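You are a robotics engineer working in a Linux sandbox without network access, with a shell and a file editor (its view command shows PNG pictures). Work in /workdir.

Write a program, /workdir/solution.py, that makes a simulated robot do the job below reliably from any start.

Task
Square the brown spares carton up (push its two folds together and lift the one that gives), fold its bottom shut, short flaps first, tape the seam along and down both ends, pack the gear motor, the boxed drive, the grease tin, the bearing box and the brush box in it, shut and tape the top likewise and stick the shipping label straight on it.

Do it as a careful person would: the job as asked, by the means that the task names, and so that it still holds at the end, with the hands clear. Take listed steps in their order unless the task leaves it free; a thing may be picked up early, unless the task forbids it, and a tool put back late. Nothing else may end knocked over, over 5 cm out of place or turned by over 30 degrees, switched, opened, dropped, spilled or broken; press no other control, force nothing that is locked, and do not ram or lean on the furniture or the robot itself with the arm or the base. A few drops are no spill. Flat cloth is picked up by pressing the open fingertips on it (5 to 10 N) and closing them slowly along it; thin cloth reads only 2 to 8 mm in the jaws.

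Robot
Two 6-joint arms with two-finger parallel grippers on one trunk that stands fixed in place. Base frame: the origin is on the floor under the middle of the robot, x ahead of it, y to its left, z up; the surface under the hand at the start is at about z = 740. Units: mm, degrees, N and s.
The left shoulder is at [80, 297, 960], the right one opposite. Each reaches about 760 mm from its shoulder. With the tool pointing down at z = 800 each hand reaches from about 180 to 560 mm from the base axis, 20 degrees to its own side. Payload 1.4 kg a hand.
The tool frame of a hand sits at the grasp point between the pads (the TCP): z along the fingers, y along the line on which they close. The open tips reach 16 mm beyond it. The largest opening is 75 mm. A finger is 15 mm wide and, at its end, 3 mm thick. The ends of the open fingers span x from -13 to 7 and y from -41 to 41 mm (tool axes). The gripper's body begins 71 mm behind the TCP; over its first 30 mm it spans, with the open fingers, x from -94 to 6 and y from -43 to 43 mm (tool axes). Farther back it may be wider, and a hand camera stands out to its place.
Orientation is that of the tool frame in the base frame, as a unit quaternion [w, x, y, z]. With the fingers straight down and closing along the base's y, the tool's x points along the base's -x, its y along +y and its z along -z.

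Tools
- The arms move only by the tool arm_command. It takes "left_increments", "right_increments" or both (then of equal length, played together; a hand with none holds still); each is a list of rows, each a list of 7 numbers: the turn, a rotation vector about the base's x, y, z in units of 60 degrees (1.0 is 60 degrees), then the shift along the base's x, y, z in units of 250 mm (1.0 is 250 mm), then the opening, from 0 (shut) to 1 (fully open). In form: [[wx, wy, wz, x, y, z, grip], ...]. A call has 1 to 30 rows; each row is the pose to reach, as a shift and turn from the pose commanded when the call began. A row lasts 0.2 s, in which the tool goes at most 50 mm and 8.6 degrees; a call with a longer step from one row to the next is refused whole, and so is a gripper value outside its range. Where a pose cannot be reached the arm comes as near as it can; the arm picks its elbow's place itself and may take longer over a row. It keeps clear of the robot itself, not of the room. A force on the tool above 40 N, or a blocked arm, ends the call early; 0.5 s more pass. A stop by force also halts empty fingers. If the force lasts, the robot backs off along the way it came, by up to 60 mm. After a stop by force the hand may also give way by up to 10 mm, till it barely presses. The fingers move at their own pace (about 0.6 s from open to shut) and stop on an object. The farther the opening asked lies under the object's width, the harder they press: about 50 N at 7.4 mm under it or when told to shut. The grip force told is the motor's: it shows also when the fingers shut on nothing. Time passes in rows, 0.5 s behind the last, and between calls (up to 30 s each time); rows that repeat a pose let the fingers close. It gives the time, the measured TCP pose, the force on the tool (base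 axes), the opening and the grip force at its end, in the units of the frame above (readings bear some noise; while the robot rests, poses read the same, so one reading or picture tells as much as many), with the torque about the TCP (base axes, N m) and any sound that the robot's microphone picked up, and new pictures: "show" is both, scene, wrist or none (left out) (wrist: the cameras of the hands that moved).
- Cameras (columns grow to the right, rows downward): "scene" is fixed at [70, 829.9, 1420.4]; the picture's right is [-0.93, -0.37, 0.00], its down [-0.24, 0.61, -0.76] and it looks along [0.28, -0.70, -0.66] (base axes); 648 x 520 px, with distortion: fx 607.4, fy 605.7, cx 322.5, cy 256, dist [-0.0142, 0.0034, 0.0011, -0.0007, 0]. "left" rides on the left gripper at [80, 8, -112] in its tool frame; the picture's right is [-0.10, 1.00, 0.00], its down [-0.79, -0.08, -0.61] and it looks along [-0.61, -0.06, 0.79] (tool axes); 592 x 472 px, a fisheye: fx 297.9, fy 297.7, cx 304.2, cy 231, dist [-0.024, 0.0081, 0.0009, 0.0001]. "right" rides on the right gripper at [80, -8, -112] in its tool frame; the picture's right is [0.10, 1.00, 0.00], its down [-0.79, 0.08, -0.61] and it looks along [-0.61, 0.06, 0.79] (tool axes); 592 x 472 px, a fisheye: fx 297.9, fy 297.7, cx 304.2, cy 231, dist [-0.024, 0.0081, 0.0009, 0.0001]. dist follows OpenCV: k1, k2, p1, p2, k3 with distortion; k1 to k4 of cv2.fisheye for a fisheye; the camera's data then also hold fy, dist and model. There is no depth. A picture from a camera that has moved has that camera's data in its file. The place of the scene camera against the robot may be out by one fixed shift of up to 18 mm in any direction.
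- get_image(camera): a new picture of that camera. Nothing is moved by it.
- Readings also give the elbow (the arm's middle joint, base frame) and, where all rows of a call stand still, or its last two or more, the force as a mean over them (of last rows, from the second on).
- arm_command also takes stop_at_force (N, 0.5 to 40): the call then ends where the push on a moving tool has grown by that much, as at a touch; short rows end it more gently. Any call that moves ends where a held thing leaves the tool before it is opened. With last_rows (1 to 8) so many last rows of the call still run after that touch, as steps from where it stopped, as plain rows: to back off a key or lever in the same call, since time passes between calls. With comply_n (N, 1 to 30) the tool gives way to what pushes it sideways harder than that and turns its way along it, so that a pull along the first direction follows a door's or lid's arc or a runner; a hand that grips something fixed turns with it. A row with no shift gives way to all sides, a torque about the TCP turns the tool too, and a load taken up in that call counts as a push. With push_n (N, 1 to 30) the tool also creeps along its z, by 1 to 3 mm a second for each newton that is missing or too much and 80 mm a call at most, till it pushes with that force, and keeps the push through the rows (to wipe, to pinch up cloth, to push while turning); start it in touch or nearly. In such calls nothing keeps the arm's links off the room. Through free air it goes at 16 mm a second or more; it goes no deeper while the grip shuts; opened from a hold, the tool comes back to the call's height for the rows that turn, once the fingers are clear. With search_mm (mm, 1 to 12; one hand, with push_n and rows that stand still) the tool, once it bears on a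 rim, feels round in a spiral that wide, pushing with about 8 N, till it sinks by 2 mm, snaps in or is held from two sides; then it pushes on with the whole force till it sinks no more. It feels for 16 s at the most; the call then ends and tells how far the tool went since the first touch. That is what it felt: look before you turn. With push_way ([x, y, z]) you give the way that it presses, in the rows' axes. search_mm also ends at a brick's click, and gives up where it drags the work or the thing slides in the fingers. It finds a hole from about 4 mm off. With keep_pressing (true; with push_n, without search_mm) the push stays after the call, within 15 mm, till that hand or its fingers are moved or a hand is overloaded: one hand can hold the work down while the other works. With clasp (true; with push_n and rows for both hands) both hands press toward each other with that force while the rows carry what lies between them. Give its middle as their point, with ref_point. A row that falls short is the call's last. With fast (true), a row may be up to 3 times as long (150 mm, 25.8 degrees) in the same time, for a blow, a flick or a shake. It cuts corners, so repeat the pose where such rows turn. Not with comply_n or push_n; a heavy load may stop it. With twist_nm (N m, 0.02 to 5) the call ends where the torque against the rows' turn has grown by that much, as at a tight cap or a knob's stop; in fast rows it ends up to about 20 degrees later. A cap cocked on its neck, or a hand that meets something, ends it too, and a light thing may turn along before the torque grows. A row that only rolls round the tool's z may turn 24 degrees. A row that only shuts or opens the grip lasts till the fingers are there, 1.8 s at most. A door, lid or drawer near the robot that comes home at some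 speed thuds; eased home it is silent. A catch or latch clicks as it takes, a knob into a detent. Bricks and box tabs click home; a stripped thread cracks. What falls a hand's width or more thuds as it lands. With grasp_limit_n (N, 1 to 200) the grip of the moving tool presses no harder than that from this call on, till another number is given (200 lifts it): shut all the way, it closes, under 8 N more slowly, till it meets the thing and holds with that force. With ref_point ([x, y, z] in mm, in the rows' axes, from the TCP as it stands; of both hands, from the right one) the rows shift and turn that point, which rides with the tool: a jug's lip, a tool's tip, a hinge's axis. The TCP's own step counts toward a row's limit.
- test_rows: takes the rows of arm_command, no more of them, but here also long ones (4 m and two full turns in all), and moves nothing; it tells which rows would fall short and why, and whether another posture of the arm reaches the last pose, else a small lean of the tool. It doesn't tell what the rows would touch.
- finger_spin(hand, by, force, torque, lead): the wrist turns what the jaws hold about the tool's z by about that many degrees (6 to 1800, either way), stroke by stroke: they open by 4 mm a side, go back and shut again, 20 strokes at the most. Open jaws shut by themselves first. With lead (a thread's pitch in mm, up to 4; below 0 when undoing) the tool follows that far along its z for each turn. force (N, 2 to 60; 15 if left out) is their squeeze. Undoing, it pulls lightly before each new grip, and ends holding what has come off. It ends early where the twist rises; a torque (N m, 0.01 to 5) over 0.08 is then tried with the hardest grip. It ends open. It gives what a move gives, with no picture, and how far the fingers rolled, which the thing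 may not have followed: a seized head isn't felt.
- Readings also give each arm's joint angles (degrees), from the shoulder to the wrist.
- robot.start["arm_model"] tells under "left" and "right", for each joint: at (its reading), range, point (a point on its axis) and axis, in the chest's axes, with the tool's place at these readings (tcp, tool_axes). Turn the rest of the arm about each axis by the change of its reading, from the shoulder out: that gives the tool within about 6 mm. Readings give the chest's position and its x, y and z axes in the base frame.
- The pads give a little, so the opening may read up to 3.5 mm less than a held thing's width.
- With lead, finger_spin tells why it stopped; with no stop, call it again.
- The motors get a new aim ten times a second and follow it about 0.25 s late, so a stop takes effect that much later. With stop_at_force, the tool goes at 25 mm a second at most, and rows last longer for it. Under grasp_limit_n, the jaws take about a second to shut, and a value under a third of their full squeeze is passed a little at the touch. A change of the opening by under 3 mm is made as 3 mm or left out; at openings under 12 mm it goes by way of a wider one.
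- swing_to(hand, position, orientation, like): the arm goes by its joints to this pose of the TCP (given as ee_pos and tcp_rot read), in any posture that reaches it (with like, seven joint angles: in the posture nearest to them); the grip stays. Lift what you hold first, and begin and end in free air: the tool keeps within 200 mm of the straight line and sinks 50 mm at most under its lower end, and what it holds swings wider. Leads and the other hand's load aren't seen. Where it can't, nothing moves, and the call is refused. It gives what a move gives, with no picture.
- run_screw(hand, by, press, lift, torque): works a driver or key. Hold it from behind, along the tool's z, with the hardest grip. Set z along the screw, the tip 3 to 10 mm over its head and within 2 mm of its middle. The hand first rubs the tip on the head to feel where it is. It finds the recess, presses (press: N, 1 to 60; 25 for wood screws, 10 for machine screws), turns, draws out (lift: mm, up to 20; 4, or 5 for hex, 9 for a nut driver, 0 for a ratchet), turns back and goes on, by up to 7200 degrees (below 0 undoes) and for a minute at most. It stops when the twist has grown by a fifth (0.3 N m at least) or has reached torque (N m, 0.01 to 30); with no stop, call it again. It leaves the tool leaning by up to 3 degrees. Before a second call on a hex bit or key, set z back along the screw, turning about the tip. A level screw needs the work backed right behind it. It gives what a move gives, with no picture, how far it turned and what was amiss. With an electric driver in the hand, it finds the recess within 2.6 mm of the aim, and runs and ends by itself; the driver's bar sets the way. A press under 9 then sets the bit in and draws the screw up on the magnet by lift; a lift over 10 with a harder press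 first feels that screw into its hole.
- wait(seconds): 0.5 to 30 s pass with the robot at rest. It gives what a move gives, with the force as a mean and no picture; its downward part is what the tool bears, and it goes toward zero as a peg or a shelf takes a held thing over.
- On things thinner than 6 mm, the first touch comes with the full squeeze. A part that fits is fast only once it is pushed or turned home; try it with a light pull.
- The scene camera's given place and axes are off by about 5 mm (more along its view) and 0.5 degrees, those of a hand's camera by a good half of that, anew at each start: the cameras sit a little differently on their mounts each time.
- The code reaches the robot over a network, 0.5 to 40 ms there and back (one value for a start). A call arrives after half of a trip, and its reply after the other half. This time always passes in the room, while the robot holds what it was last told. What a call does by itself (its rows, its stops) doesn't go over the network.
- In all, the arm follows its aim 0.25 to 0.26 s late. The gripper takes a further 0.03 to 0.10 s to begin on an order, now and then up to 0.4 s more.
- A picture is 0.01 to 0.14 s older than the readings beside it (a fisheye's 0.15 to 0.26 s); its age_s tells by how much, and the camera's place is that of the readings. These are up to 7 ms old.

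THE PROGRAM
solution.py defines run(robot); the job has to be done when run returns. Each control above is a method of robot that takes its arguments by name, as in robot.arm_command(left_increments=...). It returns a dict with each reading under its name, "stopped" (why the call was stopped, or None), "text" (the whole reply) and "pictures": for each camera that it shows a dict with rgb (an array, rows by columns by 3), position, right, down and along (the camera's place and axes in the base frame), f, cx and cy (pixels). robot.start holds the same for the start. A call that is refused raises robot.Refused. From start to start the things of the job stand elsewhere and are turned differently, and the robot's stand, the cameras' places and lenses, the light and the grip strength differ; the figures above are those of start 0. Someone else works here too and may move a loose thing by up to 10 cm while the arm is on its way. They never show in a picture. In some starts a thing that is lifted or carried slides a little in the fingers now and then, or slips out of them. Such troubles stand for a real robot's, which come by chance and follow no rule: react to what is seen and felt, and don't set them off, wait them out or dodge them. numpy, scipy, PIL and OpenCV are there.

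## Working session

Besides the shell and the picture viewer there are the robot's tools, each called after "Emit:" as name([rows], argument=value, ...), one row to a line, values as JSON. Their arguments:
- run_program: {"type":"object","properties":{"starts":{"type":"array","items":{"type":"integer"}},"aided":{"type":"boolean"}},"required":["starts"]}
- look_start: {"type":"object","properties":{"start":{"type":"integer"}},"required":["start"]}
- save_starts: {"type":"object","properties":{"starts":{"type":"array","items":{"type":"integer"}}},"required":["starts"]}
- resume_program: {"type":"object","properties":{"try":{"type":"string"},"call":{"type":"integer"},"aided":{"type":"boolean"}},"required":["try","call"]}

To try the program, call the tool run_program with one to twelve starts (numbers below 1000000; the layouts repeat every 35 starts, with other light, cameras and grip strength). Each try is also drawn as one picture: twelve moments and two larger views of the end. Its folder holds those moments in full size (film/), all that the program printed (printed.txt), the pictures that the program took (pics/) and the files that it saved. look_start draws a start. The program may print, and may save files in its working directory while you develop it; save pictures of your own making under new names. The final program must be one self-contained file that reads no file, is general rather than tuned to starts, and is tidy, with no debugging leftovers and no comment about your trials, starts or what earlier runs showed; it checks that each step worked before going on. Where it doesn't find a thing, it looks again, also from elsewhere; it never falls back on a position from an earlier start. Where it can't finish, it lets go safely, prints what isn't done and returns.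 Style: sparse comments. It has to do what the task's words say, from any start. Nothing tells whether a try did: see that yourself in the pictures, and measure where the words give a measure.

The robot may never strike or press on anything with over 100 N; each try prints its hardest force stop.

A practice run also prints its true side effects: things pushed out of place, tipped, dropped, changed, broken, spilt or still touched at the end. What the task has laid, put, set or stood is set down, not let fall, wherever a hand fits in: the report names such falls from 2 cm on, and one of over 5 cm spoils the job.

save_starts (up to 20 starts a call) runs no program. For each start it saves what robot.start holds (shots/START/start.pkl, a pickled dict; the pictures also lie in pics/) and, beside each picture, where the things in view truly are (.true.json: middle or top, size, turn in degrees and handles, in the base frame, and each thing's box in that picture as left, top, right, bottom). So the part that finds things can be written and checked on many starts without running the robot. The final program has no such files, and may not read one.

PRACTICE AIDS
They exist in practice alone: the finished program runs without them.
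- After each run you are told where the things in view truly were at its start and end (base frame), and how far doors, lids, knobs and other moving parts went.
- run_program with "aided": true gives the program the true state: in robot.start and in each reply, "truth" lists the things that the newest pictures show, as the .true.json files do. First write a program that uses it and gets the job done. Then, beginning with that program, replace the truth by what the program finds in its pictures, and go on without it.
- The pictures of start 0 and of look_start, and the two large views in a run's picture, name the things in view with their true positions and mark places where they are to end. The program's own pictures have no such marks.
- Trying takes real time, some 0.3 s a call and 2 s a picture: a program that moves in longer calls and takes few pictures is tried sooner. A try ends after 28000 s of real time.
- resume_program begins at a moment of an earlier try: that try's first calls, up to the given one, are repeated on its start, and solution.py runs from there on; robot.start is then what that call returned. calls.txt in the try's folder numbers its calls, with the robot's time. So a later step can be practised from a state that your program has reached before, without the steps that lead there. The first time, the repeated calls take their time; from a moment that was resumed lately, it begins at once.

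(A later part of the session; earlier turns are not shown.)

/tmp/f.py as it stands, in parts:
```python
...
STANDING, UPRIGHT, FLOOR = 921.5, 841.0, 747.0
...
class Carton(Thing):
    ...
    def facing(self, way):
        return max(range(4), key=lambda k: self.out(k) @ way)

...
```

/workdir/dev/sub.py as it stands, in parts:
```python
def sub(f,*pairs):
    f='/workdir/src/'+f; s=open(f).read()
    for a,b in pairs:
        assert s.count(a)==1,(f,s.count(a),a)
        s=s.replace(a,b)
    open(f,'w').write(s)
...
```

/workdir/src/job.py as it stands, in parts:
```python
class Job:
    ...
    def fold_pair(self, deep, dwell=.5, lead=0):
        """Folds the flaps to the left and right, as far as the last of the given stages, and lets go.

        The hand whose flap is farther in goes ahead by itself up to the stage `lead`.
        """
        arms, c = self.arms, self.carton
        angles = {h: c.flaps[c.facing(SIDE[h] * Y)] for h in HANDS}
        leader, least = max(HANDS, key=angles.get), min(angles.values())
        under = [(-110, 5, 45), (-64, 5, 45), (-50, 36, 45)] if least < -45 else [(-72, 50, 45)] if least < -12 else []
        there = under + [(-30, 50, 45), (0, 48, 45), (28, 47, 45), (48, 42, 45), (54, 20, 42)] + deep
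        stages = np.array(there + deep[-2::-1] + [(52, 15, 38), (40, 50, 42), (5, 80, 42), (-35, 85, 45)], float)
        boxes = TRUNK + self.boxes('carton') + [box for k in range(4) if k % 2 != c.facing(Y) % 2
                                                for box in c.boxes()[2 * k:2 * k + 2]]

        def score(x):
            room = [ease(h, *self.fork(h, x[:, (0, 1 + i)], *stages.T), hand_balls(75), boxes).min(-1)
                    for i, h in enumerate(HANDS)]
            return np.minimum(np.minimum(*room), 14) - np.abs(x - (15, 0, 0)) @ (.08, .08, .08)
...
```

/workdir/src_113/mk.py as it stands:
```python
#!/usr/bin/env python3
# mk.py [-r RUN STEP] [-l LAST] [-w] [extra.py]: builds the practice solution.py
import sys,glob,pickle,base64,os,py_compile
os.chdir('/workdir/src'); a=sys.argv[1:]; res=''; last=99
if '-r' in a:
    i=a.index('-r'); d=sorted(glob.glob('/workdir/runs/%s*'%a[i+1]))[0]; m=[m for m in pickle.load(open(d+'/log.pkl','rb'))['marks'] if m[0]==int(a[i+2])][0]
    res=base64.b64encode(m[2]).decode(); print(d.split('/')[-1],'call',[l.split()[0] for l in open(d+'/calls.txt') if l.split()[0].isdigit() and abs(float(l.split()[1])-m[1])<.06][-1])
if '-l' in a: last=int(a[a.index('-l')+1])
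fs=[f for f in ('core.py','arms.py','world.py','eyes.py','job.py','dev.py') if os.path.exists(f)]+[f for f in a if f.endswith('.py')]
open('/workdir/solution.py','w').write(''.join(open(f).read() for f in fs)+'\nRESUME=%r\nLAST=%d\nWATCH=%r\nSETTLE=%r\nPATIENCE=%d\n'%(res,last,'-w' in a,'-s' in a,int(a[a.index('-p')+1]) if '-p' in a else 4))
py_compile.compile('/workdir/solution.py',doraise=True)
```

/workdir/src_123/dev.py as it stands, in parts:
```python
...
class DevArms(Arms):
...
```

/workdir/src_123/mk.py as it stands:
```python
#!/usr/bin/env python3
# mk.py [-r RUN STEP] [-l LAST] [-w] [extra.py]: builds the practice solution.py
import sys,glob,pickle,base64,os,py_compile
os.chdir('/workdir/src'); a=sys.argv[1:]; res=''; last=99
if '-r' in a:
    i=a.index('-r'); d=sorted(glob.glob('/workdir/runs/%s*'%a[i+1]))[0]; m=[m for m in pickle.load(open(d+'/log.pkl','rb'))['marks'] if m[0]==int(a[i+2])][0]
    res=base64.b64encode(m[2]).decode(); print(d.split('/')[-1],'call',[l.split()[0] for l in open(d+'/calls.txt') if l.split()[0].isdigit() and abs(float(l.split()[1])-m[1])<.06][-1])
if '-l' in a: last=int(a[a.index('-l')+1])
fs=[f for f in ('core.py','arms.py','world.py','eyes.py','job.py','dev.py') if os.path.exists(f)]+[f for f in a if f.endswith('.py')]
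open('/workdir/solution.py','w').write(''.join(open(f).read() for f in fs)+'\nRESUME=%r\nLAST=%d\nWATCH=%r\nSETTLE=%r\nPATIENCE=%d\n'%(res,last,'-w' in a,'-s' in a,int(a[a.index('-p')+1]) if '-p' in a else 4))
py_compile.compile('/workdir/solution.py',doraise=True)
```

Emit:
resume_program(try="123_start83", call=69, aided=true)

```text
start 83: the program ran to its end; ended at 157 s after 36 calls; force stops 0; side effects: none; picture: runs/130_start83/film.png
truly, at the start (base frame, mm): brown spares carton middle [435.0, 30.0, 742.0], turned -90.0 degrees; gear motor middle [345.0, -478.0, 760.0], turned -80.0 degrees; brown spares carton inside top [390.0, 30.0, 823.0], turned -90.0 degrees; boxed drive middle [335.0, 216.0, 756.0], turned -87.0 degrees; grease tin middle [563.0, -484.0, 760.0], turned 57.0 degrees; bearing box middle [395.0, 381.0, 754.0], turned 145.0 degrees; brush box middle [440.0, 295.0, 751.0], turned 152.0 degrees; shipping label middle [555.0, 245.0, 815.0], turned -90.0 degrees; red tape gun middle [459.0, -346.0, 769.0], turned 10.0 degrees; brown spares carton right bottom flap middle [348.0, -165.0, 745.0], turned to -0.0 degrees (shut 90.0, open 0.0); brown spares carton back bottom flap middle [344.0, -130.0, 751.0], turned to 0.0 degrees (shut 90.0, open 0.0); brown spares carton right wall middle [435.0, -165.0, 745.0], turned to 2.0 degrees (shut 90.0, open 0.0); brown spares carton back wall middle [435.0, -130.0, 751.0], turned to 178.0 degrees (shut 90.0, open 0.0); brown spares carton back top flap middle [526.0, -130.0, 751.0], turned to 0.0 degrees (shut 90.0, open 0.0)
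truly, at the end (base frame, mm): brown spares carton middle [295.0, 4.0, 871.0], turned -88.0 degrees; gear motor middle [345.0, -478.0, 760.0], turned -80.0 degrees; brown spares carton inside top [377.0, 7.0, 916.0], turned -88.0 degrees; boxed drive middle [335.0, 216.0, 756.0], turned -87.0 degrees; grease tin middle [563.0, -484.0, 760.0], turned 57.0 degrees; bearing box middle [395.0, 381.0, 754.0], turned 145.0 degrees; brush box middle [440.0, 295.0, 751.0], turned 152.0 degrees; shipping label middle [555.0, 245.0, 815.0], turned -90.0 degrees; brown spares carton front bottom flap middle [294.0, 4.0, 963.0], turned to -1.5 degrees (shut 90.0, open 0.0); brown spares carton left bottom flap middle [373.0, 80.0, 917.0], turned to 91.3 degrees (shut 90.0, open 0.0); brown spares carton right bottom flap middle [381.0, -73.0, 917.0], turned to 92.0 degrees (shut 90.0, open 0.0); brown spares carton back bottom flap middle [460.0, 2.0, 963.0], turned to -1.5 degrees (shut 90.0, open 0.0); brown spares carton left wall middle [374.0, 120.0, 871.0], turned to 87.6 degrees (shut 90.0, open 0.0); brown spares carton right wall middle [380.0, -113.0, 871.0], turned to 87.6 degrees (shut 90.0, open 0.0); brown spares carton back wall middle [459.0, 2.0, 871.0], turned to 92.4 degrees (shut 90.0, open 0.0); brown spares carton left top flap middle [374.0, 120.0, 784.0], turned to 0.0 degrees (shut 90.0, open 0.0)
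truly, parts that move: brown spares carton right bottom flap turns from 90 (shut) to 0 (open) degrees: -0 at the start, -0 to 143.9 on the way, 92 at the end; brown spares carton back bottom flap turns from 90 (shut) to 0 (open) degrees: 0 at the start, -1.6 to 1.3 on the way, -1.5 at the end; brown spares carton right wall turns from 90 (shut) to 0 (open) degrees: 2 at the start, 2 to 87.6 on the way, 87.6 at the end; brown spares carton back wall turns from 90 (shut) to 0 (open) degrees: 178 at the start, 92.4 to 178 on the way, 92.4 at the end; brown spares carton back top flap turns from 90 (shut) to 0 (open) degrees: 0 at the start, 0 to 0 on the way, 0 at the end; brown spares carton front bottom flap turns from 90 (shut) to 0 (open) degrees: 1.2 at the start, -2.2 to 1.2 on the way, -1.5 at the end; brown spares carton left bottom flap turns from 90 (shut) to 0 (open) degrees: 0 at the start, 0 to 146.2 on the way, 91.3 at the end; brown spares carton left wall turns from 90 (shut) to 0 (open) degrees: 83.7 at the start, 83.7 to 87.6 on the way, 87.6 at the end
    fit carton 0.89;  seen moved [-6.  3.] 0 cart(-1,-1,1) sh-6 [-1.  1. -2.  0.] | c[377.   2. 871.] az88 tip0 lean0 w[83.7] 
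  fork [27.5  0.6  2.2] [12.8] [[[21. 26. 29. 23. 26. 15. 27. 33. 28. 19. 16. 16. 14. 15. 14. 16. 16. 24. 26. 19.]]

 [[26. 30. 31. 19. 30. 20. 32. 38. 24. 21. 16. 14. 14. 14. 14. 14. 15. 26. 30. 23.]]]
  ~ ready c[376.   1. 871.] az88 tip0 lean-0 w[83.7]  l[-1.  1.  2.] r[ 1. -1.  1.]
  ~ 1 c[376.   1. 871.] az88 tip0 lean-0 w[83.7]  l[-1.  2. -0.] r[ 0. -1.  1.]
  ~ 2 c[377.   0. 871.] az89 tip0 lean-0 w[84.0] lb=11 rb=10 l[-1. 10. -1.] r[  0. -10.  -0.]
  ~ 3 c[377.   1. 871.] az89 tip0 lean-0 w[84.7] lb=40 rb=39 l[ 0. 16. -2.] r[  3. -17.  -3.]
  ~ 4 c[377.   1. 871.] az89 tip0 lean-0 w[84.7] lb=19 rb=20 l[-0.  1. -5.] r[-1. -1. -5.]
  ~ 5 c[378.   1. 871.] az90 tip0 lean0 w[84.7] lb=17 rb=17 l[-1. -1. -1.] r[-2.  1. -1.]
  ~ 6 c[378.   1. 871.] az90 tip0 lean0 w[84.7] lb=17 rb=17 l[-0. -0.  2.] r[-1.  0.  1.]
  ~ 7 c[378.   1. 871.] az90 tip0 lean0 w[84.7] lb=17 rb=17 l[1. 2. 1.] r[ 1. -0. -2.]
  ~ 8 c[378.   1. 871.] az90 tip0 lean-0 w[85.2] lb=29 rb=29 l[ 2.  7. -2.] r[ 2. -6. -2.]
  ~ 9 c[378.   1. 871.] az90 tip0 lean0 w[85.6] lb=47 rb=48 l[ 2. 10.  1.] r[ 3. -8.  0.]
  ~ 10 c[378.   1. 871.] az91 tip0 lean0 w[86.4] fb=-2 lb=64 rb=59 l[4. 7. 9.] r[ 5. -8. 13.]
  ~ over c[377.   3. 871.] az91 tip0 lean-0 w[87.5] lb=146 rb=143 l[  6. -12.   8.] r[-0. 14.  6.]
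    fit carton 0.90;  seen moved [-3. -1.] 2 cart(-4,-4,0) sh-3 [92. -2. 92. -3.] | c[377.   3. 871.] az91 tip0 lean-0 w[87.6] lb=91 rb=92
```

```bash
cd /workdir/src; python3 - <<'EOF'
exec(open('/workdir/dev/sub.py').read())
sub('job.py',
("""        under = [(-110, 5, 45), (-64, 5, 45), (-50, 36, 45)] if least < -45 else [(-72, 50, 45)] if least < -12 else []
        there = under + [""",
"""        first = []
        if least < -12:
            first = [(-110, 5, 45), (-64, 5, 45), (-50, 36, 45)] if least < -45 else [(-72, 50, 45)]
        elif angles[leader] < 12 and c.hinge == STANDING and c.facing(Y) % 2 == 0:
            # The lower finger's pad starts a short flap: its friction keeps the open tube from shearing.
            first = [(22, 112, 45), (54, 112, 45), (74, 109, 45), (94, 100, 45), (54, 112, 45), (-30, 106, 45)]
        there = first + ["""))
EOF
cat > /workdir/dev/sh2.py <<'EOF'


_ask = DevArms.ask
def ask(self, control, **args):
    if control == 'wait' and args.get('seconds') == 8: args['seconds'] = .5
    return _ask(self, control, **args)
DevArms.ask = ask
EOF
./mk.py -l 5 -p 1 /workdir/dev/sh2.py
```

```text
(no output)
```

Emit:
run_program(starts=[83,84,87,90], aided=true)

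```text
start 83: the program ran to its end; ended at 173 s after 107 calls; force stops 0; side effects: none; picture: runs/131_start83/film.png
truly, at the start (base frame, mm): brown spares carton middle [435.0, 30.0, 742.0], turned -90.0 degrees; gear motor middle [345.0, -478.0, 760.0], turned -80.0 degrees; brown spares carton inside top [390.0, 30.0, 823.0], turned -90.0 degrees; boxed drive middle [335.0, 216.0, 756.0], turned -87.0 degrees; grease tin middle [563.0, -484.0, 760.0], turned 57.0 degrees; bearing box middle [395.0, 381.0, 754.0], turned 145.0 degrees; brush box middle [440.0, 295.0, 751.0], turned 152.0 degrees; shipping label middle [555.0, 245.0, 815.0], turned -90.0 degrees; red tape gun middle [459.0, -346.0, 769.0], turned 10.0 degrees; brown spares carton right bottom flap middle [348.0, -165.0, 745.0], turned to -0.0 degrees (shut 90.0, open 0.0); brown spares carton back bottom flap middle [344.0, -130.0, 751.0], turned to 0.0 degrees (shut 90.0, open 0.0); brown spares carton right wall middle [435.0, -165.0, 745.0], turned to 2.0 degrees (shut 90.0, open 0.0); brown spares carton back wall middle [435.0, -130.0, 751.0], turned to 178.0 degrees (shut 90.0, open 0.0); brown spares carton back top flap middle [526.0, -130.0, 751.0], turned to 0.0 degrees (shut 90.0, open 0.0)
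truly, at the end (base frame, mm): brown spares carton middle [393.0, -60.0, 871.0], turned -19.0 degrees; gear motor middle [345.0, -478.0, 760.0], turned -80.0 degrees; grease tin middle [563.0, -484.0, 760.0], turned 57.0 degrees; bearing box middle [395.0, 381.0, 754.0], turned 145.0 degrees; brush box middle [440.0, 295.0, 751.0], turned 152.0 degrees; shipping label middle [555.0, 245.0, 815.0], turned -90.0 degrees; brown spares carton front bottom flap middle [393.0, -59.0, 963.0], turned to 1.4 degrees (shut 90.0, open 0.0); brown spares carton left bottom flap middle [345.0, 31.0, 959.0], turned to 1.3 degrees (shut 90.0, open 0.0); brown spares carton back bottom flap middle [516.0, 47.0, 963.0], turned to -0.0 degrees (shut 90.0, open 0.0); brown spares carton left wall middle [345.0, 31.0, 871.0], turned to 58.6 degrees (shut 90.0, open 0.0); brown spares carton right bottom flap middle [564.0, -44.0, 959.0], turned to 1.2 degrees (shut 90.0, open 0.0); brown spares carton back wall middle [516.0, 47.0, 871.0], turned to 121.4 degrees (shut 90.0, open 0.0); brown spares carton front top flap middle [393.0, -60.0, 780.0], turned to 0.4 degrees (shut 90.0, open 0.0); brown spares carton right wall middle [565.0, -45.0, 871.0], turned to 58.6 degrees (shut 90.0, open 0.0); brown spares carton left top flap middle [345.0, 31.0, 784.0], turned to -0.0 degrees (shut 90.0, open 0.0); brown spares carton back top flap middle [516.0, 46.0, 780.0], turned to 0.6 degrees (shut 90.0, open 0.0)
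truly, parts that move: brown spares carton right bottom flap turns from 90 (shut) to 0 (open) degrees: -0 at the start, -0 to 4.1 on the way, 1.2 at the end; brown spares carton back bottom flap turns from 90 (shut) to 0 (open) degrees: 0 at the start, -3.8 to 1.5 on the way, -0 at the end; brown spares carton right wall turns from 90 (shut) to 0 (open) degrees: 2 at the start, 2 to 80.7 on the way, 58.6 at the end; brown spares carton back wall turns from 90 (shut) to 0 (open) degrees: 178 at the start, 45 to 178 on the way, 121.4 at the end; brown spares carton back top flap turns from 90 (shut) to 0 (open) degrees: 0 at the start, 0 to 0.6 on the way, 0.6 at the end; brown spares carton left bottom flap turns from 90 (shut) to 0 (open) degrees: 0 at the start, 0 to 4.2 on the way, 1.3 at the end; brown spares carton front bottom flap turns from 90 (shut) to 0 (open) degrees: 0 at the start, -0.5 to 1.4 on the way, 1.4 at the end; brown spares carton left wall turns from 90 (shut) to 0 (open) degrees: 2 at the start, 2 to 135 on the way, 58.6 at the end
AGAIN t=152 fold the short bottom flaps the carton is not as it should be ['fold_short:1399', 'see_carton:1103']
AGAIN t=173 fold the short bottom flaps the carton is not as it should be ['look_again:2016', 'see_carton:1103']
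FAILED fold the short bottom flaps out of patience ['attempt:2041', 'note:2164']

start 84: the program ran to its end; ended at 138 s after 81 calls; force stops 0; side effects: none; picture: runs/131_start84/film.png
truly, at the start (base frame, mm): brown spares carton middle [496.0, 77.0, 742.0], turned -76.0 degrees; gear motor middle [456.0, -458.0, 760.0], turned 71.0 degrees; brown spares carton inside top [452.0, 67.0, 823.0], turned -76.0 degrees; boxed drive middle [471.0, 452.0, 756.0], turned -70.0 degrees; grease tin middle [556.0, -458.0, 760.0], turned 124.0 degrees; bearing box middle [394.0, 270.0, 754.0], turned 76.0 degrees; brush box middle [450.0, 348.0, 751.0], turned -126.0 degrees; shipping label middle [665.0, 236.0, 815.0], turned -76.0 degrees; brown spares carton left bottom flap middle [402.0, 91.0, 748.0], turned to 0.0 degrees (shut 90.0, open 0.0); brown spares carton front bottom flap middle [407.0, 56.0, 742.0], turned to 0.0 degrees (shut 90.0, open 0.0); brown spares carton left wall middle [487.0, 111.0, 748.0], turned to 2.0 degrees (shut 90.0, open 0.0); brown spares carton left top flap middle [572.0, 132.0, 748.0], turned to 0.0 degrees (shut 90.0, open 0.0); brown spares carton front top flap middle [584.0, 99.0, 742.0], turned to 0.0 degrees (shut 90.0, open 0.0); red tape gun middle [508.0, -289.0, 769.0], turned 17.0 degrees; brown spares carton back bottom flap middle [445.0, -100.0, 751.0], turned to 0.0 degrees (shut 90.0, open 0.0); brown spares carton back wall middle [533.0, -78.0, 751.0], turned to 178.0 degrees (shut 90.0, open 0.0)
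truly, at the end (base frame, mm): brown spares carton middle [322.0, 9.0, 871.0], turned -87.0 degrees; gear motor middle [447.0, -467.0, 760.0], turned 56.0 degrees; brown spares carton inside top [404.0, 13.0, 916.0], turned -87.0 degrees; boxed drive middle [471.0, 452.0, 756.0], turned -70.0 degrees; grease tin middle [564.0, -640.0, 760.0], turned -96.0 degrees; bearing box middle [394.0, 270.0, 754.0], turned 76.0 degrees; brush box middle [450.0, 348.0, 751.0], turned -126.0 degrees; shipping label middle [665.0, 236.0, 815.0], turned -76.0 degrees; brown spares carton front bottom flap middle [321.0, 9.0, 963.0], turned to -1.4 degrees (shut 90.0, open 0.0); brown spares carton left bottom flap middle [399.0, 86.0, 922.0], turned to 84.7 degrees (shut 90.0, open 0.0); brown spares carton right bottom flap middle [409.0, -66.0, 922.0], turned to 84.4 degrees (shut 90.0, open 0.0); brown spares carton back bottom flap middle [487.0, 12.0, 963.0], turned to -1.4 degrees (shut 90.0, open 0.0); brown spares carton left wall middle [398.0, 127.0, 871.0], turned to 88.0 degrees (shut 90.0, open 0.0); brown spares carton right wall middle [410.0, -106.0, 871.0], turned to 88.0 degrees (shut 90.0, open 0.0); brown spares carton back wall middle [486.0, 12.0, 871.0], turned to 92.0 degrees (shut 90.0, open 0.0); brown spares carton left top flap middle [398.0, 127.0, 784.0], turned to 0.0 degrees (shut 90.0, open 0.0)
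truly, parts that move: brown spares carton left bottom flap turns from 90 (shut) to 0 (open) degrees: 0 at the start, 0 to 142.6 on the way, 84.7 at the end; brown spares carton front bottom flap turns from 90 (shut) to 0 (open) degrees: 0 at the start, -6.5 to 1.3 on the way, -1.4 at the end; brown spares carton left wall turns from 90 (shut) to 0 (open) degrees: 2 at the start, 2 to 135 on the way, 88 at the end; brown spares carton left top flap turns from 90 (shut) to 0 (open) degrees: 0 at the start, 0 to 0 on the way, 0 at the end; brown spares carton front top flap turns from 90 (shut) to 0 (open) degrees: 0 at the start, 0 to 0.9 on the way, 0.9 at the end; brown spares carton back bottom flap turns from 90 (shut) to 0 (open) degrees: 0 at the start, -6.7 to 1.2 on the way, -1.4 at the end; brown spares carton back wall turns from 90 (shut) to 0 (open) degrees: 178 at the start, 45 to 178 on the way, 92 at the end; brown spares carton right bottom flap turns from 90 (shut) to 0 (open) degrees: -0 at the start, -0.1 to 144.7 on the way, 84.4 at the end

start 87: the program ran to its end; ended at 457 s after 267 calls; force stops 0; side effects: none; picture: runs/131_start87/film.png
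truly, at the start (base frame, mm): brown spares carton middle [385.0, 130.0, 742.0], turned -90.0 degrees; gear motor middle [291.0, -410.0, 760.0], turned -160.0 degrees; brown spares carton inside top [340.0, 130.0, 823.0], turned -90.0 degrees; boxed drive middle [247.0, 332.0, 756.0], turned -85.0 degrees; grease tin middle [505.0, -374.0, 760.0], turned 90.0 degrees; bearing box middle [337.0, 423.0, 754.0], turned -114.0 degrees; brush box middle [382.0, 298.0, 751.0], turned 50.0 degrees; shipping label middle [505.0, 345.0, 815.0], turned -90.0 degrees; brown spares carton left bottom flap middle [298.0, 165.0, 748.0], turned to 0.0 degrees (shut 90.0, open 0.0); brown spares carton left wall middle [385.0, 165.0, 748.0], turned to 2.0 degrees (shut 90.0, open 0.0); red tape gun middle [409.0, -246.0, 769.0], turned 10.0 degrees; brown spares carton front bottom flap middle [294.0, 130.0, 742.0], turned to 0.0 degrees (shut 90.0, open 0.0); brown spares carton left top flap middle [472.0, 165.0, 748.0], turned to 0.0 degrees (shut 90.0, open 0.0); label feeder middle [531.0, 345.0, 777.0], turned -90.0 degrees; brown spares carton front top flap middle [476.0, 130.0, 742.0], turned to 0.0 degrees (shut 90.0, open 0.0); brown spares carton back bottom flap middle [294.0, -30.0, 751.0], turned to 0.0 degrees (shut 90.0, open 0.0)
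truly, at the end (base frame, mm): brown spares carton middle [386.0, -71.0, 871.0], turned -23.0 degrees; gear motor middle [291.0, -410.0, 760.0], turned -160.0 degrees; boxed drive middle [247.0, 332.0, 756.0], turned -85.0 degrees; grease tin middle [505.0, -374.0, 760.0], turned 90.0 degrees; bearing box middle [337.0, 423.0, 754.0], turned -114.0 degrees; brush box middle [382.0, 298.0, 751.0], turned 50.0 degrees; shipping label middle [505.0, 345.0, 815.0], turned -90.0 degrees; brown spares carton front bottom flap middle [386.0, -71.0, 963.0], turned to 0.9 degrees (shut 90.0, open 0.0); brown spares carton left bottom flap middle [351.0, 15.0, 959.0], turned to 1.1 degrees (shut 90.0, open 0.0); brown spares carton back bottom flap middle [529.0, 7.0, 963.0], turned to -0.5 degrees (shut 90.0, open 0.0); brown spares carton left wall middle [351.0, 15.0, 871.0], turned to 51.4 degrees (shut 90.0, open 0.0); brown spares carton right bottom flap middle [563.0, -79.0, 959.0], turned to 1.3 degrees (shut 90.0, open 0.0); brown spares carton back wall middle [529.0, 7.0, 871.0], turned to 128.6 degrees (shut 90.0, open 0.0); brown spares carton right wall middle [564.0, -80.0, 871.0], turned to 51.4 degrees (shut 90.0, open 0.0); brown spares carton front top flap middle [386.0, -71.0, 780.0], turned to 0.8 degrees (shut 90.0, open 0.0); brown spares carton left top flap middle [351.0, 16.0, 784.0], turned to -0.6 degrees (shut 90.0, open 0.0)
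truly, parts that move: brown spares carton left bottom flap turns from 90 (shut) to 0 (open) degrees: 0 at the start, 0 to 4.1 on the way, 1.1 at the end; brown spares carton left wall turns from 90 (shut) to 0 (open) degrees: 2 at the start, 2 to 135 on the way, 51.4 at the end; brown spares carton front bottom flap turns from 90 (shut) to 0 (open) degrees: 0 at the start, -0.7 to 1.3 on the way, 0.9 at the end; brown spares carton left top flap turns from 90 (shut) to 0 (open) degrees: 0 at the start, -0.6 to 0 on the way, -0.6 at the end; brown spares carton front top flap turns from 90 (shut) to 0 (open) degrees: 0 at the start, 0 to 1.4 on the way, 0.8 at the end; brown spares carton back bottom flap turns from 90 (shut) to 0 (open) degrees: 0 at the start, -5.9 to 1.1 on the way, -0.5 at the end; brown spares carton right bottom flap turns from 90 (shut) to 0 (open) degrees: -0 at the start, -0 to 7.6 on the way, 1.3 at the end; brown spares carton right wall turns from 90 (shut) to 0 (open) degrees: 2 at the start, 2 to 135 on the way, 51.4 at the end
AGAIN t=435 fold the short bottom flaps the carton is not as it should be ['fold_short:1399', 'see_carton:1103']
AGAIN t=457 fold the short bottom flaps the carton is not as it should be ['look_again:2016', 'see_carton:1103']
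FAILED fold the short bottom flaps out of patience ['attempt:2041', 'note:2164']

start 90: the program ran to its end; ended at 413 s after 242 calls; force stops 0; side effects: none; picture: runs/131_start90/film.png
truly, at the start (base frame, mm): gear motor middle [335.0, -447.0, 760.0], turned -76.0 degrees; brown spares carton inside top [390.0, 80.0, 823.0], turned -90.0 degrees; boxed drive middle [480.0, 402.0, 756.0], turned -178.0 degrees; grease tin middle [577.0, -440.0, 760.0], turned 135.0 degrees; bearing box middle [293.0, 429.0, 754.0], turned -146.0 degrees; brush box middle [391.0, 398.0, 751.0], turned -76.0 degrees; shipping label middle [555.0, 295.0, 815.0], turned -90.0 degrees; brown spares carton left bottom flap middle [348.0, 115.0, 748.0], turned to 0.0 degrees (shut 90.0, open 0.0); brown spares carton left wall middle [435.0, 115.0, 748.0], turned to 2.0 degrees (shut 90.0, open 0.0); brown spares carton front bottom flap middle [344.0, 80.0, 742.0], turned to 0.0 degrees (shut 90.0, open 0.0); brown spares carton left top flap middle [522.0, 115.0, 748.0], turned to 0.0 degrees (shut 90.0, open 0.0); red tape gun middle [459.0, -296.0, 769.0], turned 10.0 degrees; brown spares carton front top flap middle [526.0, 80.0, 742.0], turned to 0.0 degrees (shut 90.0, open 0.0); label feeder middle [581.0, 295.0, 777.0], turned -90.0 degrees; brown spares carton back bottom flap middle [344.0, -80.0, 751.0], turned to 0.0 degrees (shut 90.0, open 0.0); brown spares carton back wall middle [435.0, -80.0, 751.0], turned to 178.0 degrees (shut 90.0, open 0.0)
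truly, at the end (base frame, mm): brown spares carton middle [362.0, -65.0, 871.0], turned -23.0 degrees; gear motor middle [335.0, -447.0, 760.0], turned -76.0 degrees; brown spares carton inside top [393.0, 11.0, 916.0], turned -23.0 degrees; boxed drive middle [480.0, 402.0, 756.0], turned -178.0 degrees; grease tin middle [577.0, -440.0, 760.0], turned 135.0 degrees; bearing box middle [293.0, 429.0, 754.0], turned -146.0 degrees; brush box middle [391.0, 398.0, 751.0], turned -76.0 degrees; shipping label middle [555.0, 295.0, 815.0], turned -90.0 degrees; brown spares carton front bottom flap middle [362.0, -64.0, 963.0], turned to 0.8 degrees (shut 90.0, open 0.0); brown spares carton left bottom flap middle [326.0, 22.0, 959.0], turned to 1.2 degrees (shut 90.0, open 0.0); brown spares carton back bottom flap middle [502.0, 18.0, 963.0], turned to -0.6 degrees (shut 90.0, open 0.0); brown spares carton right bottom flap middle [538.0, -69.0, 959.0], turned to 1.3 degrees (shut 90.0, open 0.0); brown spares carton left wall middle [325.0, 23.0, 871.0], turned to 52.4 degrees (shut 90.0, open 0.0); brown spares carton back wall middle [502.0, 18.0, 871.0], turned to 127.6 degrees (shut 90.0, open 0.0); brown spares carton right wall middle [539.0, -69.0, 871.0], turned to 52.4 degrees (shut 90.0, open 0.0); brown spares carton front top flap middle [362.0, -64.0, 780.0], turned to 0.7 degrees (shut 90.0, open 0.0)
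truly, parts that move: brown spares carton left bottom flap turns from 90 (shut) to 0 (open) degrees: 0 at the start, 0 to 5.9 on the way, 1.2 at the end; brown spares carton left wall turns from 90 (shut) to 0 (open) degrees: 2 at the start, 2 to 135 on the way, 52.4 at the end; brown spares carton front bottom flap turns from 90 (shut) to 0 (open) degrees: 0 at the start, -2 to 1.3 on the way, 0.8 at the end; brown spares carton left top flap turns from 90 (shut) to 0 (open) degrees: 0 at the start, 0 to 0 on the way, 0 at the end; brown spares carton front top flap turns from 90 (shut) to 0 (open) degrees: 0 at the start, -0.1 to 1.9 on the way, 0.7 at the end; brown spares carton back bottom flap turns from 90 (shut) to 0 (open) degrees: 0 at the start, -5.2 to 1.6 on the way, -0.6 at the end; brown spares carton back wall turns from 90 (shut) to 0 (open) degrees: 178 at the start, 45 to 178 on the way, 127.6 at the end; brown spares carton right bottom flap turns from 90 (shut) to 0 (open) degrees: -0 at the start, -0 to 7.1 on the way, 1.3 at the end
AGAIN t=392 fold the short bottom flaps the carton is not as it should be ['fold_short:1399', 'see_carton:1103']
AGAIN t=413 fold the short bottom flaps the carton is not as it should be ['look_again:2016', 'see_carton:1103']
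FAILED fold the short bottom flaps out of patience ['attempt:2041', 'note:2164']
```

```bash
cd /workdir; for s in 83 84 87 90; do echo == $s; grep -n "fit tube\|fit carton\|fork\|>>\|^\[\|AGAIN" runs/131_start$s/log.txt | cut -c1-210 | head -24; done
```

```text
== 83
1:[0] look round t=0
3:[1] lay the gun ready t=5
8:[2] square the carton t=29
20:    fit tube 0.95;  seen moved [ -6. -27.] 0 tube(-5,-5,0) sh-8 [] | c[397. -99. 821.] az10 tip89 lean87 w[80.7] 
21:[3] stand the carton up t=85
24:    fit carton 0.89;  seen moved [-1.  2.] -1 cart(-3,-1,5) sh-16 [-1.  0. -1.  2.] | c[387.   3. 872.] az84 tip1 lean1 w[72.7] 
25:[4] fold the short bottom flaps t=110
26:  fork [28.9  0.9  4. ] [12.5]
27:    fit carton 0.50;  UNSEEN moved [0. 0.] 0 cart(-69,12,-62) sh-16 [88.  0. 88.  2.] | c[453. -10. 871.] az-29 tip2 lean-2 w[58.6] 
28:    fit carton 0.33;  UNSEEN moved [0. 0.] 0 cart(-66,11,-60) sh-16 [88.  0. 88.  2.] | c[450.  -9. 871.] az-31 tip2 lean-2 w[58.6] 
29:    fit carton 0.42;  UNSEEN moved [0. 0.] 0 cart(-67,9,-61) sh-16 [88.  0. 88.  2.] | c[451.  -7. 871.] az-30 tip2 lean-1 w[58.6] 
30:AGAIN t=152 fold the short bottom flaps the carton is not as it should be ['fold_short:1399', 'see_carton:1103']
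31:    fit carton 0.55;  UNSEEN moved [0. 0.] 0 cart(-66,11,-60) sh-16 [88.  0. 88.  2.] | c[450.  -9. 871.] az-31 tip2 lean-2 w[58.6] 
32:    fit carton 0.33;  UNSEEN moved [0. 0.] 0 cart(-66,11,-60) sh-16 [88.  0. 88.  2.] | c[450.  -9. 871.] az-31 tip2 lean-2 w[58.6] 
33:    fit carton 0.40;  UNSEEN moved [0. 0.] 0 cart(-67,9,-61) sh-16 [88.  0. 88.  2.] | c[451.  -7. 871.] az-30 tip2 lean-1 w[58.6] 
34:AGAIN t=173 fold the short bottom flaps the carton is not as it should be ['look_again:2016', 'see_carton:1103']
== 84
1:[0] look round t=0
3:[1] lay the gun ready t=5
8:[2] square the carton t=30
17:    fit tube 0.98;  seen moved [ -5. -28.] 0 tube(-8,-1,0) sh-8 [] | c[413. -47. 822.] az9 tip90 lean87 w[81.2] 
18:[3] stand the carton up t=77
21:    fit carton 0.87;  seen moved [2. 7.] 1 cart(-4,6,5) sh-12 [-1.  1. -1. -0.] | c[404.   2. 871.] az86 tip1 lean1 w[77.3] 
22:[4] fold the short bottom flaps t=103
23:  fork [27.3  0.3  2.6] [12.8]
24:    fit carton 0.90;  seen moved [-0.  3.] 2 cart(-5,0,1) sh-2 [85. -1. 85. -4.] | c[404.  10. 871.] az92 tip0 lean-0 w[88.0] lb=84 rb=84
== 87
1:[0] look round t=0
3:[1] lay the gun ready t=5
8:[2] square the carton t=30
17:    fit tube 0.97;  seen moved [ -4. -28.] 0 tube(-3,12,1) sh-8 [] | c[390. -40. 822.] az-0 tip90 lean87 w[80.7] 
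18:[3] stand the carton up t=76
21:    fit carton 0.88;  seen moved [-2.  5.] 0 cart(-3,13,6) sh-13 [-0.  1. -1.  1.] | c[386.  -8. 871.] az85 tip1 lean1 w[76.3] 
22:[4] fold the short bottom flaps t=101
23:  fork [27.9 -0.   3. ] [12.7]
24:    fit carton 0.35;  UNSEEN moved [0. 0.] 0 cart(-1,29,-49) sh-13 [88.  1. 88.  1.] | c[383. -25. 872.] az-41 tip2 lean1 w[56.6] 
25:    fit carton 0.70;  seen moved [  1. -31.] 62 cart(0,6,12) sh-26 [-0.  8.  3. -2.] | c[384. -32. 872.] az-39 tip3 lean-3 w[56.6] 
27:    fit carton 0.89;  seen moved [11. -6.] 1 cart(-6,14,10) sh-23 [-1.  0.  0.  0.] | c[401. -20. 871.] az81 tip2 lean2 w[65.6] 
28:  fork [31.6 -4.7  0.4] [7.3]
29:    fit carton 0.85;  seen moved [-13. -22.] 58 cart(4,9,14) sh-35 [ 2. -2.  1. -2.] | c[378. -38. 871.] az-45 tip2 lean-1 w[53.1] 
31:    fit carton 0.83;  seen moved [ 11. -11.] 1 cart(-7,12,11) sh-25 [-1.  1. -0. -0.] | c[403. -23. 871.] az80 tip2 lean2 w[62.6] 
32:  fork [31.3 -5.8  2.4] [5.3]
33:    fit carton 0.85;  seen moved [ -4. -30.] 62 cart(5,9,14) sh-35 [ 3. -1.  1. -0.] | c[387. -49. 871.] az-41 tip2 lean-1 w[53.9] 
35:    fit carton 0.85;  seen moved [17. -8.] 0 cart(-1,10,10) sh-26 [ 3. -1.  0.  2.] | c[403. -18. 871.] az79 tip2 lean2 w[61.2] 
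36:  fork [32.7 -5.8  0.4] [3.7]
37:    fit carton 0.89;  seen moved [ -6. -29.] 63 cart(7,7,14) sh-35 [ 2. -2.  1.  0.] | c[389. -45. 871.] az-42 tip2 lean-1 w[53.7] 
39:    fit carton 0.87;  seen moved [ 13. -13.] 0 cart(-2,10,10) sh-26 [ 0. -0. -0. -0.] | c[400. -23. 871.] az80 tip2 lean2 w[62.8] 
40:  fork [32.9 -6.   0.2] [4.9]
41:    fit carton 0.90;  seen moved [ -4. -24.] 65 cart(5,3,15) sh-36 [ 3. -2.  1.  1.] | c[390. -41. 872.] az-40 tip3 lean1 w[52.5] 
43:    fit carton 0.90;  seen moved [18. -8.] 0 cart(0,9,10) sh-28 [ 2. -0. -1. -0.] | c[403. -18. 871.] az80 tip2 lean2 w[61.1] 
44:  fork [17.8 -0.  10.5] [2.2]
== 90
1:[0] look round t=0
3:[1] lay the gun ready t=4
8:[2] square the carton t=30
17:    fit tube 0.97;  seen moved [  2. -28.] 0 tube(-14,7,1) sh-9 [] | c[415. -34. 821.] az10 tip90 lean87 w[81.0] 
18:[3] stand the carton up t=76
21:    fit carton 0.89;  seen moved [-6. 10.] 0 cart(-11,13,6) sh-13 [-1.  1. -0.  1.] | c[390.  -3. 871.] az84 tip1 lean1 w[75.4] 
22:[4] fold the short bottom flaps t=102
23:  fork [28.4  1.   3.1] [12.6]
24:    fit carton 0.49;  UNSEEN moved [0. 0.] 0 cart(-35,20,-53) sh-13 [88.  1. 88.  1.] | c[414. -10. 872.] az-38 tip2 lean1 w[59.5] 
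25:    fit carton 0.96;  seen moved [ 30. -19.] 65 cart(-6,8,11) sh-29 [ 0.  2.  1. -2.] | c[415. -17. 871.] az-36 tip2 lean-2 w[59.5] 
27:    fit carton 0.90;  seen moved [11. -6.] 0 cart(-10,9,8) sh-22 [ 1.  0.  0. -1.] | c[406. -15. 871.] az82 tip2 lean2 w[67.3] 
28:  fork [30.2 -3.2  0.9] [8.5]
29:    fit carton 0.45;  UNSEEN moved [0. 0.] 0 cart(26,-5,-32) sh-22 [88.  0. 88. -1.] | c[369.  -0. 872.] az122 tip3 lean-3 w[55.2] 
30:    fit carton 0.94;  seen moved [-29.  15.] 44 cart(-3,9,12) sh-34 [ 0.  1.  2. -1.] | c[369.  -0. 872.] az122 tip3 lean-3 w[55.2] 
32:    fit carton 0.71;  UNSEEN moved [0. 0.] 0 cart(3,-1,10) sh0 [ 0.  1.  2. -1.] | c[382.   1. 871.] az80 tip2 lean2 w[63.7] 
33:    fit carton 0.94;  seen moved [-9. 10.] -1 cart(-4,4,9) sh-24 [ 2. -1. -0.  1.] | c[380.   5. 871.] az79 tip2 lean1 w[63.7] 
34:  fork [28.2 -2.9  4.7] [5.9]
35:    fit carton 0.91;  seen moved [ 31. -17.] 65 cart(-3,10,12) sh-35 [-0. -0.  1. -3.] | c[410. -18. 872.] az-38 tip3 lean-3 w[53.8] 
37:    fit carton 0.92;  seen moved [15. -8.] 0 cart(-8,6,9) sh-25 [ 2.  0. -0.  1.] | c[408. -14. 871.] az81 tip2 lean2 w[63.5] 
38:  fork [30.1 -4.7  3.5] [5.]
39:    fit carton 0.91;  seen moved [ 19. -19.] 61 cart(0,1,13) sh-34 [ 0. -1.  0. -1.] | c[420. -28. 872.] az-43 tip3 lean1 w[54.5] 
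41:    fit carton 0.90;  seen moved [11. -6.] -1 cart(-10,8,9) sh-24 [ 2. -0.  1. -1.] | c[406. -14. 871.] az81 tip2 lean2 w[64.8] 
42:  fork [29.4 -4.   4.3] [6.4]
43:    fit carton 0.39;  UNSEEN moved [0. 0.] 0 cart(-33,13,-53) sh-24 [88. -0. 88. -1.] | c[429. -19. 872.] az-37 tip3 lean1 w[52.4] 
```

```bash
cd /workdir; for f in runs/1{08,10,12,24}_*/log.txt; do a=$(grep -m1 "fit tube" $f | grep -o "w\[[0-9.]*\]"); b=$(grep -A4 "^\[3\]" $f | grep -m1 "fit carton" | grep -o "w\[[0-9.]*\]"); echo -n "$(basename $(dirname $f) | cut -c10-) $a $b; "; done; echo; sed -n 1,16p runs/131_start84/log.txt | cut -c1-230; ls runs/131_start84/film
```

```text
15 w[91.8] w[83.5]; 16 w[91.9] w[85.6]; 17 w[91.9] w[90.4]; 18 w[91.9] w[87.2]; 19 w[91.9] w[84.2]; 22 w[92.0] w[87.1]; 24 w[92.0] w[86.7]; 25 w[91.9] w[86.5]; 26 w[92.0] w[87.0]; 27 w[92.0] w[87.4]; 28 w[88.7] w[91.7]; 29 w[91.9] w[84.4]; 18 w[91.9] w[86.2]; 22 w[88.5] w[90.1]; 24 w[92.0] w[87.5]; 25 w[91.9] w[86.5]; 26 w[92.0] w[92.0]; 28 w[92.0] w[85.9]; 30 w[91.9] w[86.7]; 31 w[91.9] w[86.1]; 32 w[91.9] w[84.7]; 33 w[91.9] w[87.1]; 34 w[92.0] w[85.9]; 4 w[91.9] w[87.1]; 48 w[91.9] w[83.0]; 49 w[90.5] w[85.0]; 50 w[91.9] w[83.9]; 51 w[91.9] w[87.2]; 52 w[91.9] w[87.2]; 54 w[91.9] w[86.7]; 55 w[91.9] w[86.9]; 56 w[91.9] w[84.3]; 58 w[91.9] w[87.1]; 61 w[90.2] w[90.0]; 62 w[91.9] w[92.3]; 64 w[91.9] w[86.7]; 83 w[91.9] w[83.8]; 
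[0] look round t=0
  corner [ 292. -696.] flat(-10,0,-1) tape(-10,-1,1) labe(-11,1,0) boxe(-8,2,0) bear(-9,2,0) brus(-7,2,0) grea(-12,-2,0) gear(-16,0,-2)
[1] lay the gun ready t=5
  grip 20.0 0.0 42.0
  park [ 359.5 -621.1   24.8] [61.8]
  spot moved [ 2. -7.] 0 tape(-9,-8,1)
  spot moved [22. -4.] -3 tape(-8,-7,0)
[2] square the carton t=30
  slide [398.5 -45.7  -0.1   8.2  -5.    7.8  -4.7] from [505.   -1.4] 13.5
    fit flat carton 0.88;  seen moved [ 2. -1.] 0 flat(-8,-1,0) sh0 [] | c[514.   0. 743.] az17 tip89 lean65 w[2.0] 
  dragged [array([-36.2, 135.3,  12.2]), array([ -39.9, -136.3,   10. ])]
    fit flat carton 0.87;  seen moved [ 6. -5.] -1 flat(-11,-2,-1) sh0 [] | c[417. -39. 743.] az1 tip91 lean58 w[2.0] 
  choose l [ 8. -5.] 22
  choose r [ 8. -5.] 32
    fit flat carton 0.82;  seen moved [5. 4.] 1 flat(-6,2,0) sh0 [] | c[416. -61. 728.] az-0 tip90 lean70 w[2.0] 
  opened 8 387.8 27.9
00_0s.png
01_20s.png
02_35s.png
03_42s.png
04_53s.png
05_66s.png
06_77s.png
07_92s.png
08_103s.png
09_109s.png
10_122s.png
11_138s.png
```

View /workdir/runs/131_start84/film.png

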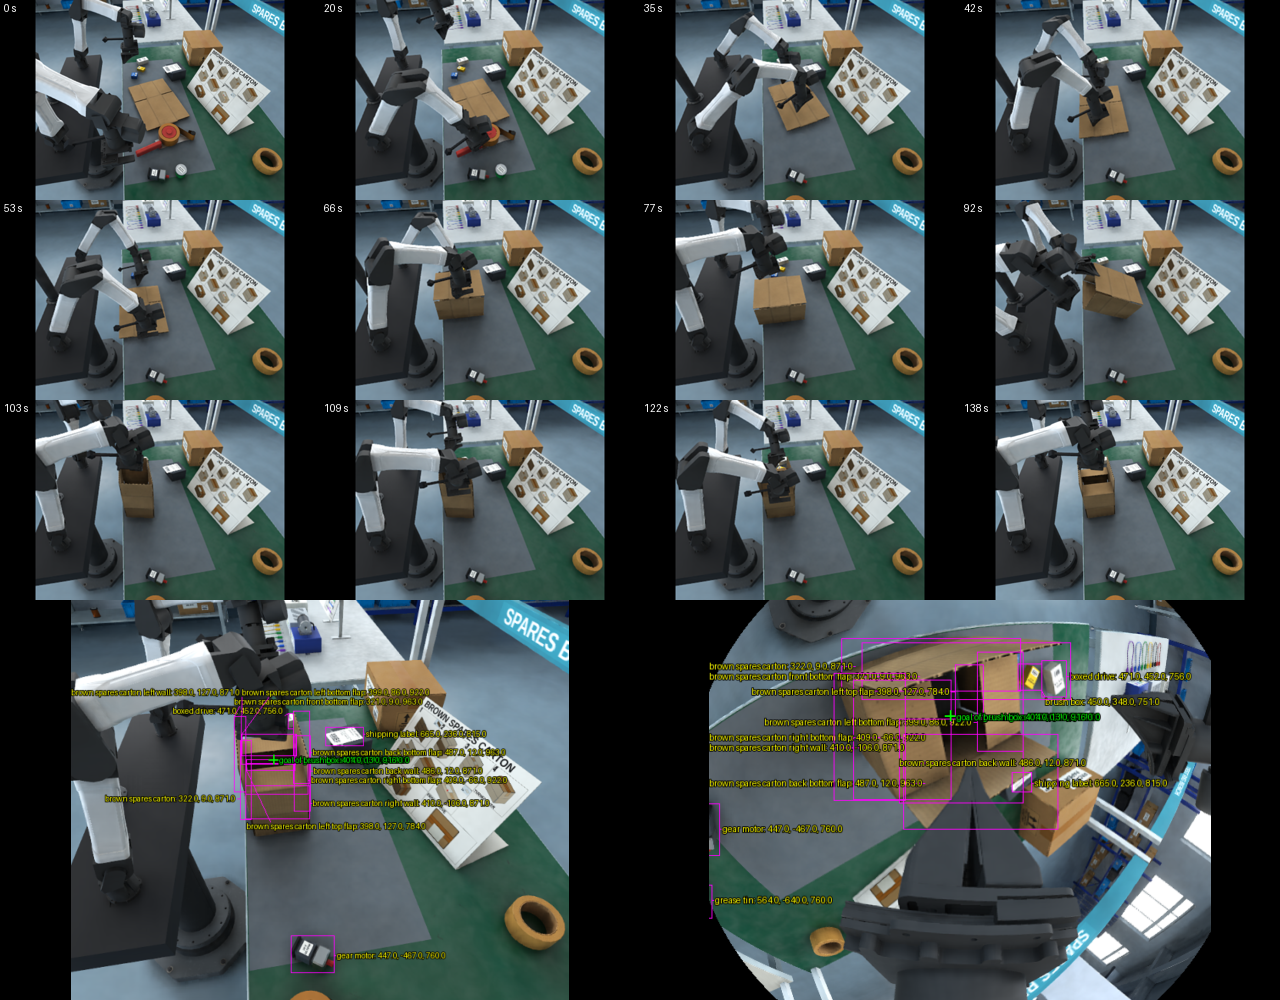

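```bash
cd /workdir; sed -n 1,32p runs/131_start84/calls.txt | tr '\n' ';'; echo; ls runs/131_start84/pics | grep png | head -16 | tr '\n' ' '; ls runs/123_start84/film; ls runs/123_start84/pics | grep png | head -16 | tr '\n' ' '; sed -n 207,240p src/arms.py; grep -n "GUN_BALLS =" -A4 src/*.py; grep -n "^HANDLE\|^ROLLER\|WORKING_GRIP =\|GUN_WEIGHT.* =" src/*.py
```

```text
1 1.5 s arm_command;2 1.5 s get_image;3 1.6 s get_image;4 2.8 s arm_command;5 2.8 s get_image;6 2.8 s get_image;7 4.6 s arm_command;8 4.6 s get_image;9 4.7 s get_image;10 14.6 s arm_command;11 14.7 s get_image;12 17.6 s arm_command;13 18.3 s arm_command;14 19.8 s arm_command;15 21.7 s arm_command;16 24.1 s arm_command;17 25.4 s arm_command;18 26.9 s arm_command;19 28.2 s arm_command;20 29.5 s arm_command;21 29.5 s get_image;22 35.3 s arm_command;23 35.3 s get_image;24 35.4 s get_image;25 37.6 s arm_command;26 41.8 s arm_command;27 43.9 s arm_command;28 45.3 s arm_command;29 45.3 s get_image;30 45.4 s get_image;31 47.5 s arm_command;32 47.5 s get_image;
000_left.png 000_right.png 000_scene.png 002_left.png 003_right.png 005_left.png 006_right.png 008_left.png 009_right.png 012_right.png 024_right.png 027_left.png 028_right.png 034_left.png 035_right.png 038_left.png 00_0s.png
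01_48s.png
02_73s.png
03_113s.png
04_162s.png
05_209s.png
06_296s.png
07_374s.png
08_522s.png
09_749s.png
10_834s.png
11_935s.png
000_left.png 000_right.png 000_scene.png 002_left.png 003_right.png 005_left.png 006_right.png 008_left.png 009_right.png 012_right.png 024_right.png 027_left.png 028_right.png 034_left.png 035_right.png 038_left.png             balls = np.vstack([balls, loads[hand]]) if loads and hand in loads else balls
            q = self.route(hand, goal, balls, [TOP] + TRUNK + boxes + arm_boxes(other, p, R, 75 * grip))
            ways[hand] = q, balls
        if len(ways) == 2:
            (a, ra), (b, rb) = (arm_balls(h, *ways[h]) for h in HANDS)
            if (norm(a[:, :, None] - b[:, None]) - ra[:, None] - rb).min() > 40:
                return self.follow({h: w[0] for h, w in ways.items()}, goals, speed)
        for hand, (q, _) in ways.items():
            self.follow({hand: q}, goals, speed)

    def follow(self, joints, goals, speed):
        t = np.linspace(0, 24, 241)
        joints = {h: np.stack([np.interp(t, range(25), j) for j in q.T], 1) for h, q in joints.items()}
        poses = {h: chain(h, q)[:2] for h, q in joints.items()}
        time = np.max([(norm(np.diff(p, axis=0)) / speed, norm(turn_between(R[:-1], R[1:])) / 39,
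                        np.abs(np.diff(joints[h], axis=0)).max(1) / 58)
                       for h, (p, R) in poses.items()], (0, 1))
        time = np.concatenate([[0], np.cumsum(time)])
        at = np.searchsorted(time, np.linspace(0, time[-1], int(time[-1] * 5) + 2)[1:-1])
        self.move({h: [(p[i], R[i], goals[h][2]) for i in at] + [goals[h]] for h, (p, R) in poses.items()}, speed=245, turn=42)

    def viewpoint(self, hand, target, boxes, az, tilt, far, other=None, grip=0):
        """A waypoint whose camera sees the target from about that direction and distance."""
        p, R, g = other or self.aim(OTHER[hand])
        boxes = [TOP] + TRUNK + boxes + arm_boxes(OTHER[hand], p, R, 75 * g)
        now = joints_for(hand, *self.aim(hand)[:2])[0]

        def poses(x):
            V = aimed(az + x[:, 0], tilt + x[:, 1], x[:, 2])
            R = V @ rot(Y, 19)
            return target - (far + x[:, 3:]) * V[..., 2] - apply(R, CAMERA[hand]), R

        def score(x):
            q, room = joints_for(hand, *poses(x))
src/world.py:162:GUN_BALLS = np.array([(x, -17, 29, 17) for x in range(-138, -30, 26)]
src/world.py-163-                     + [(37 + 26 * cos(a), 8 + 26 * sin(a), 29, 29) for a in range(0, 360, 45)]
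src/world.py-164-                     + [(x, y, z, 14) for x, y in ((95, -18), (95, -45), (118, -22), (141, -50), (141, -14))
src/world.py-165-                        for z in (14, 44)], float)
src/world.py-166-WORKING_GRIP = aimed(180, 0)
src/world.py:160:HANDLE, ROLLER, GUN_MASS = vec(-55, -17, 20), vec(141, -50, 29), vec(20, -10, 29)
src/world.py:161:GUN_WEIGHT, ROLLER_RADIUS = 3.8, 13.0
src/world.py:166:WORKING_GRIP = aimed(180, 0)
```

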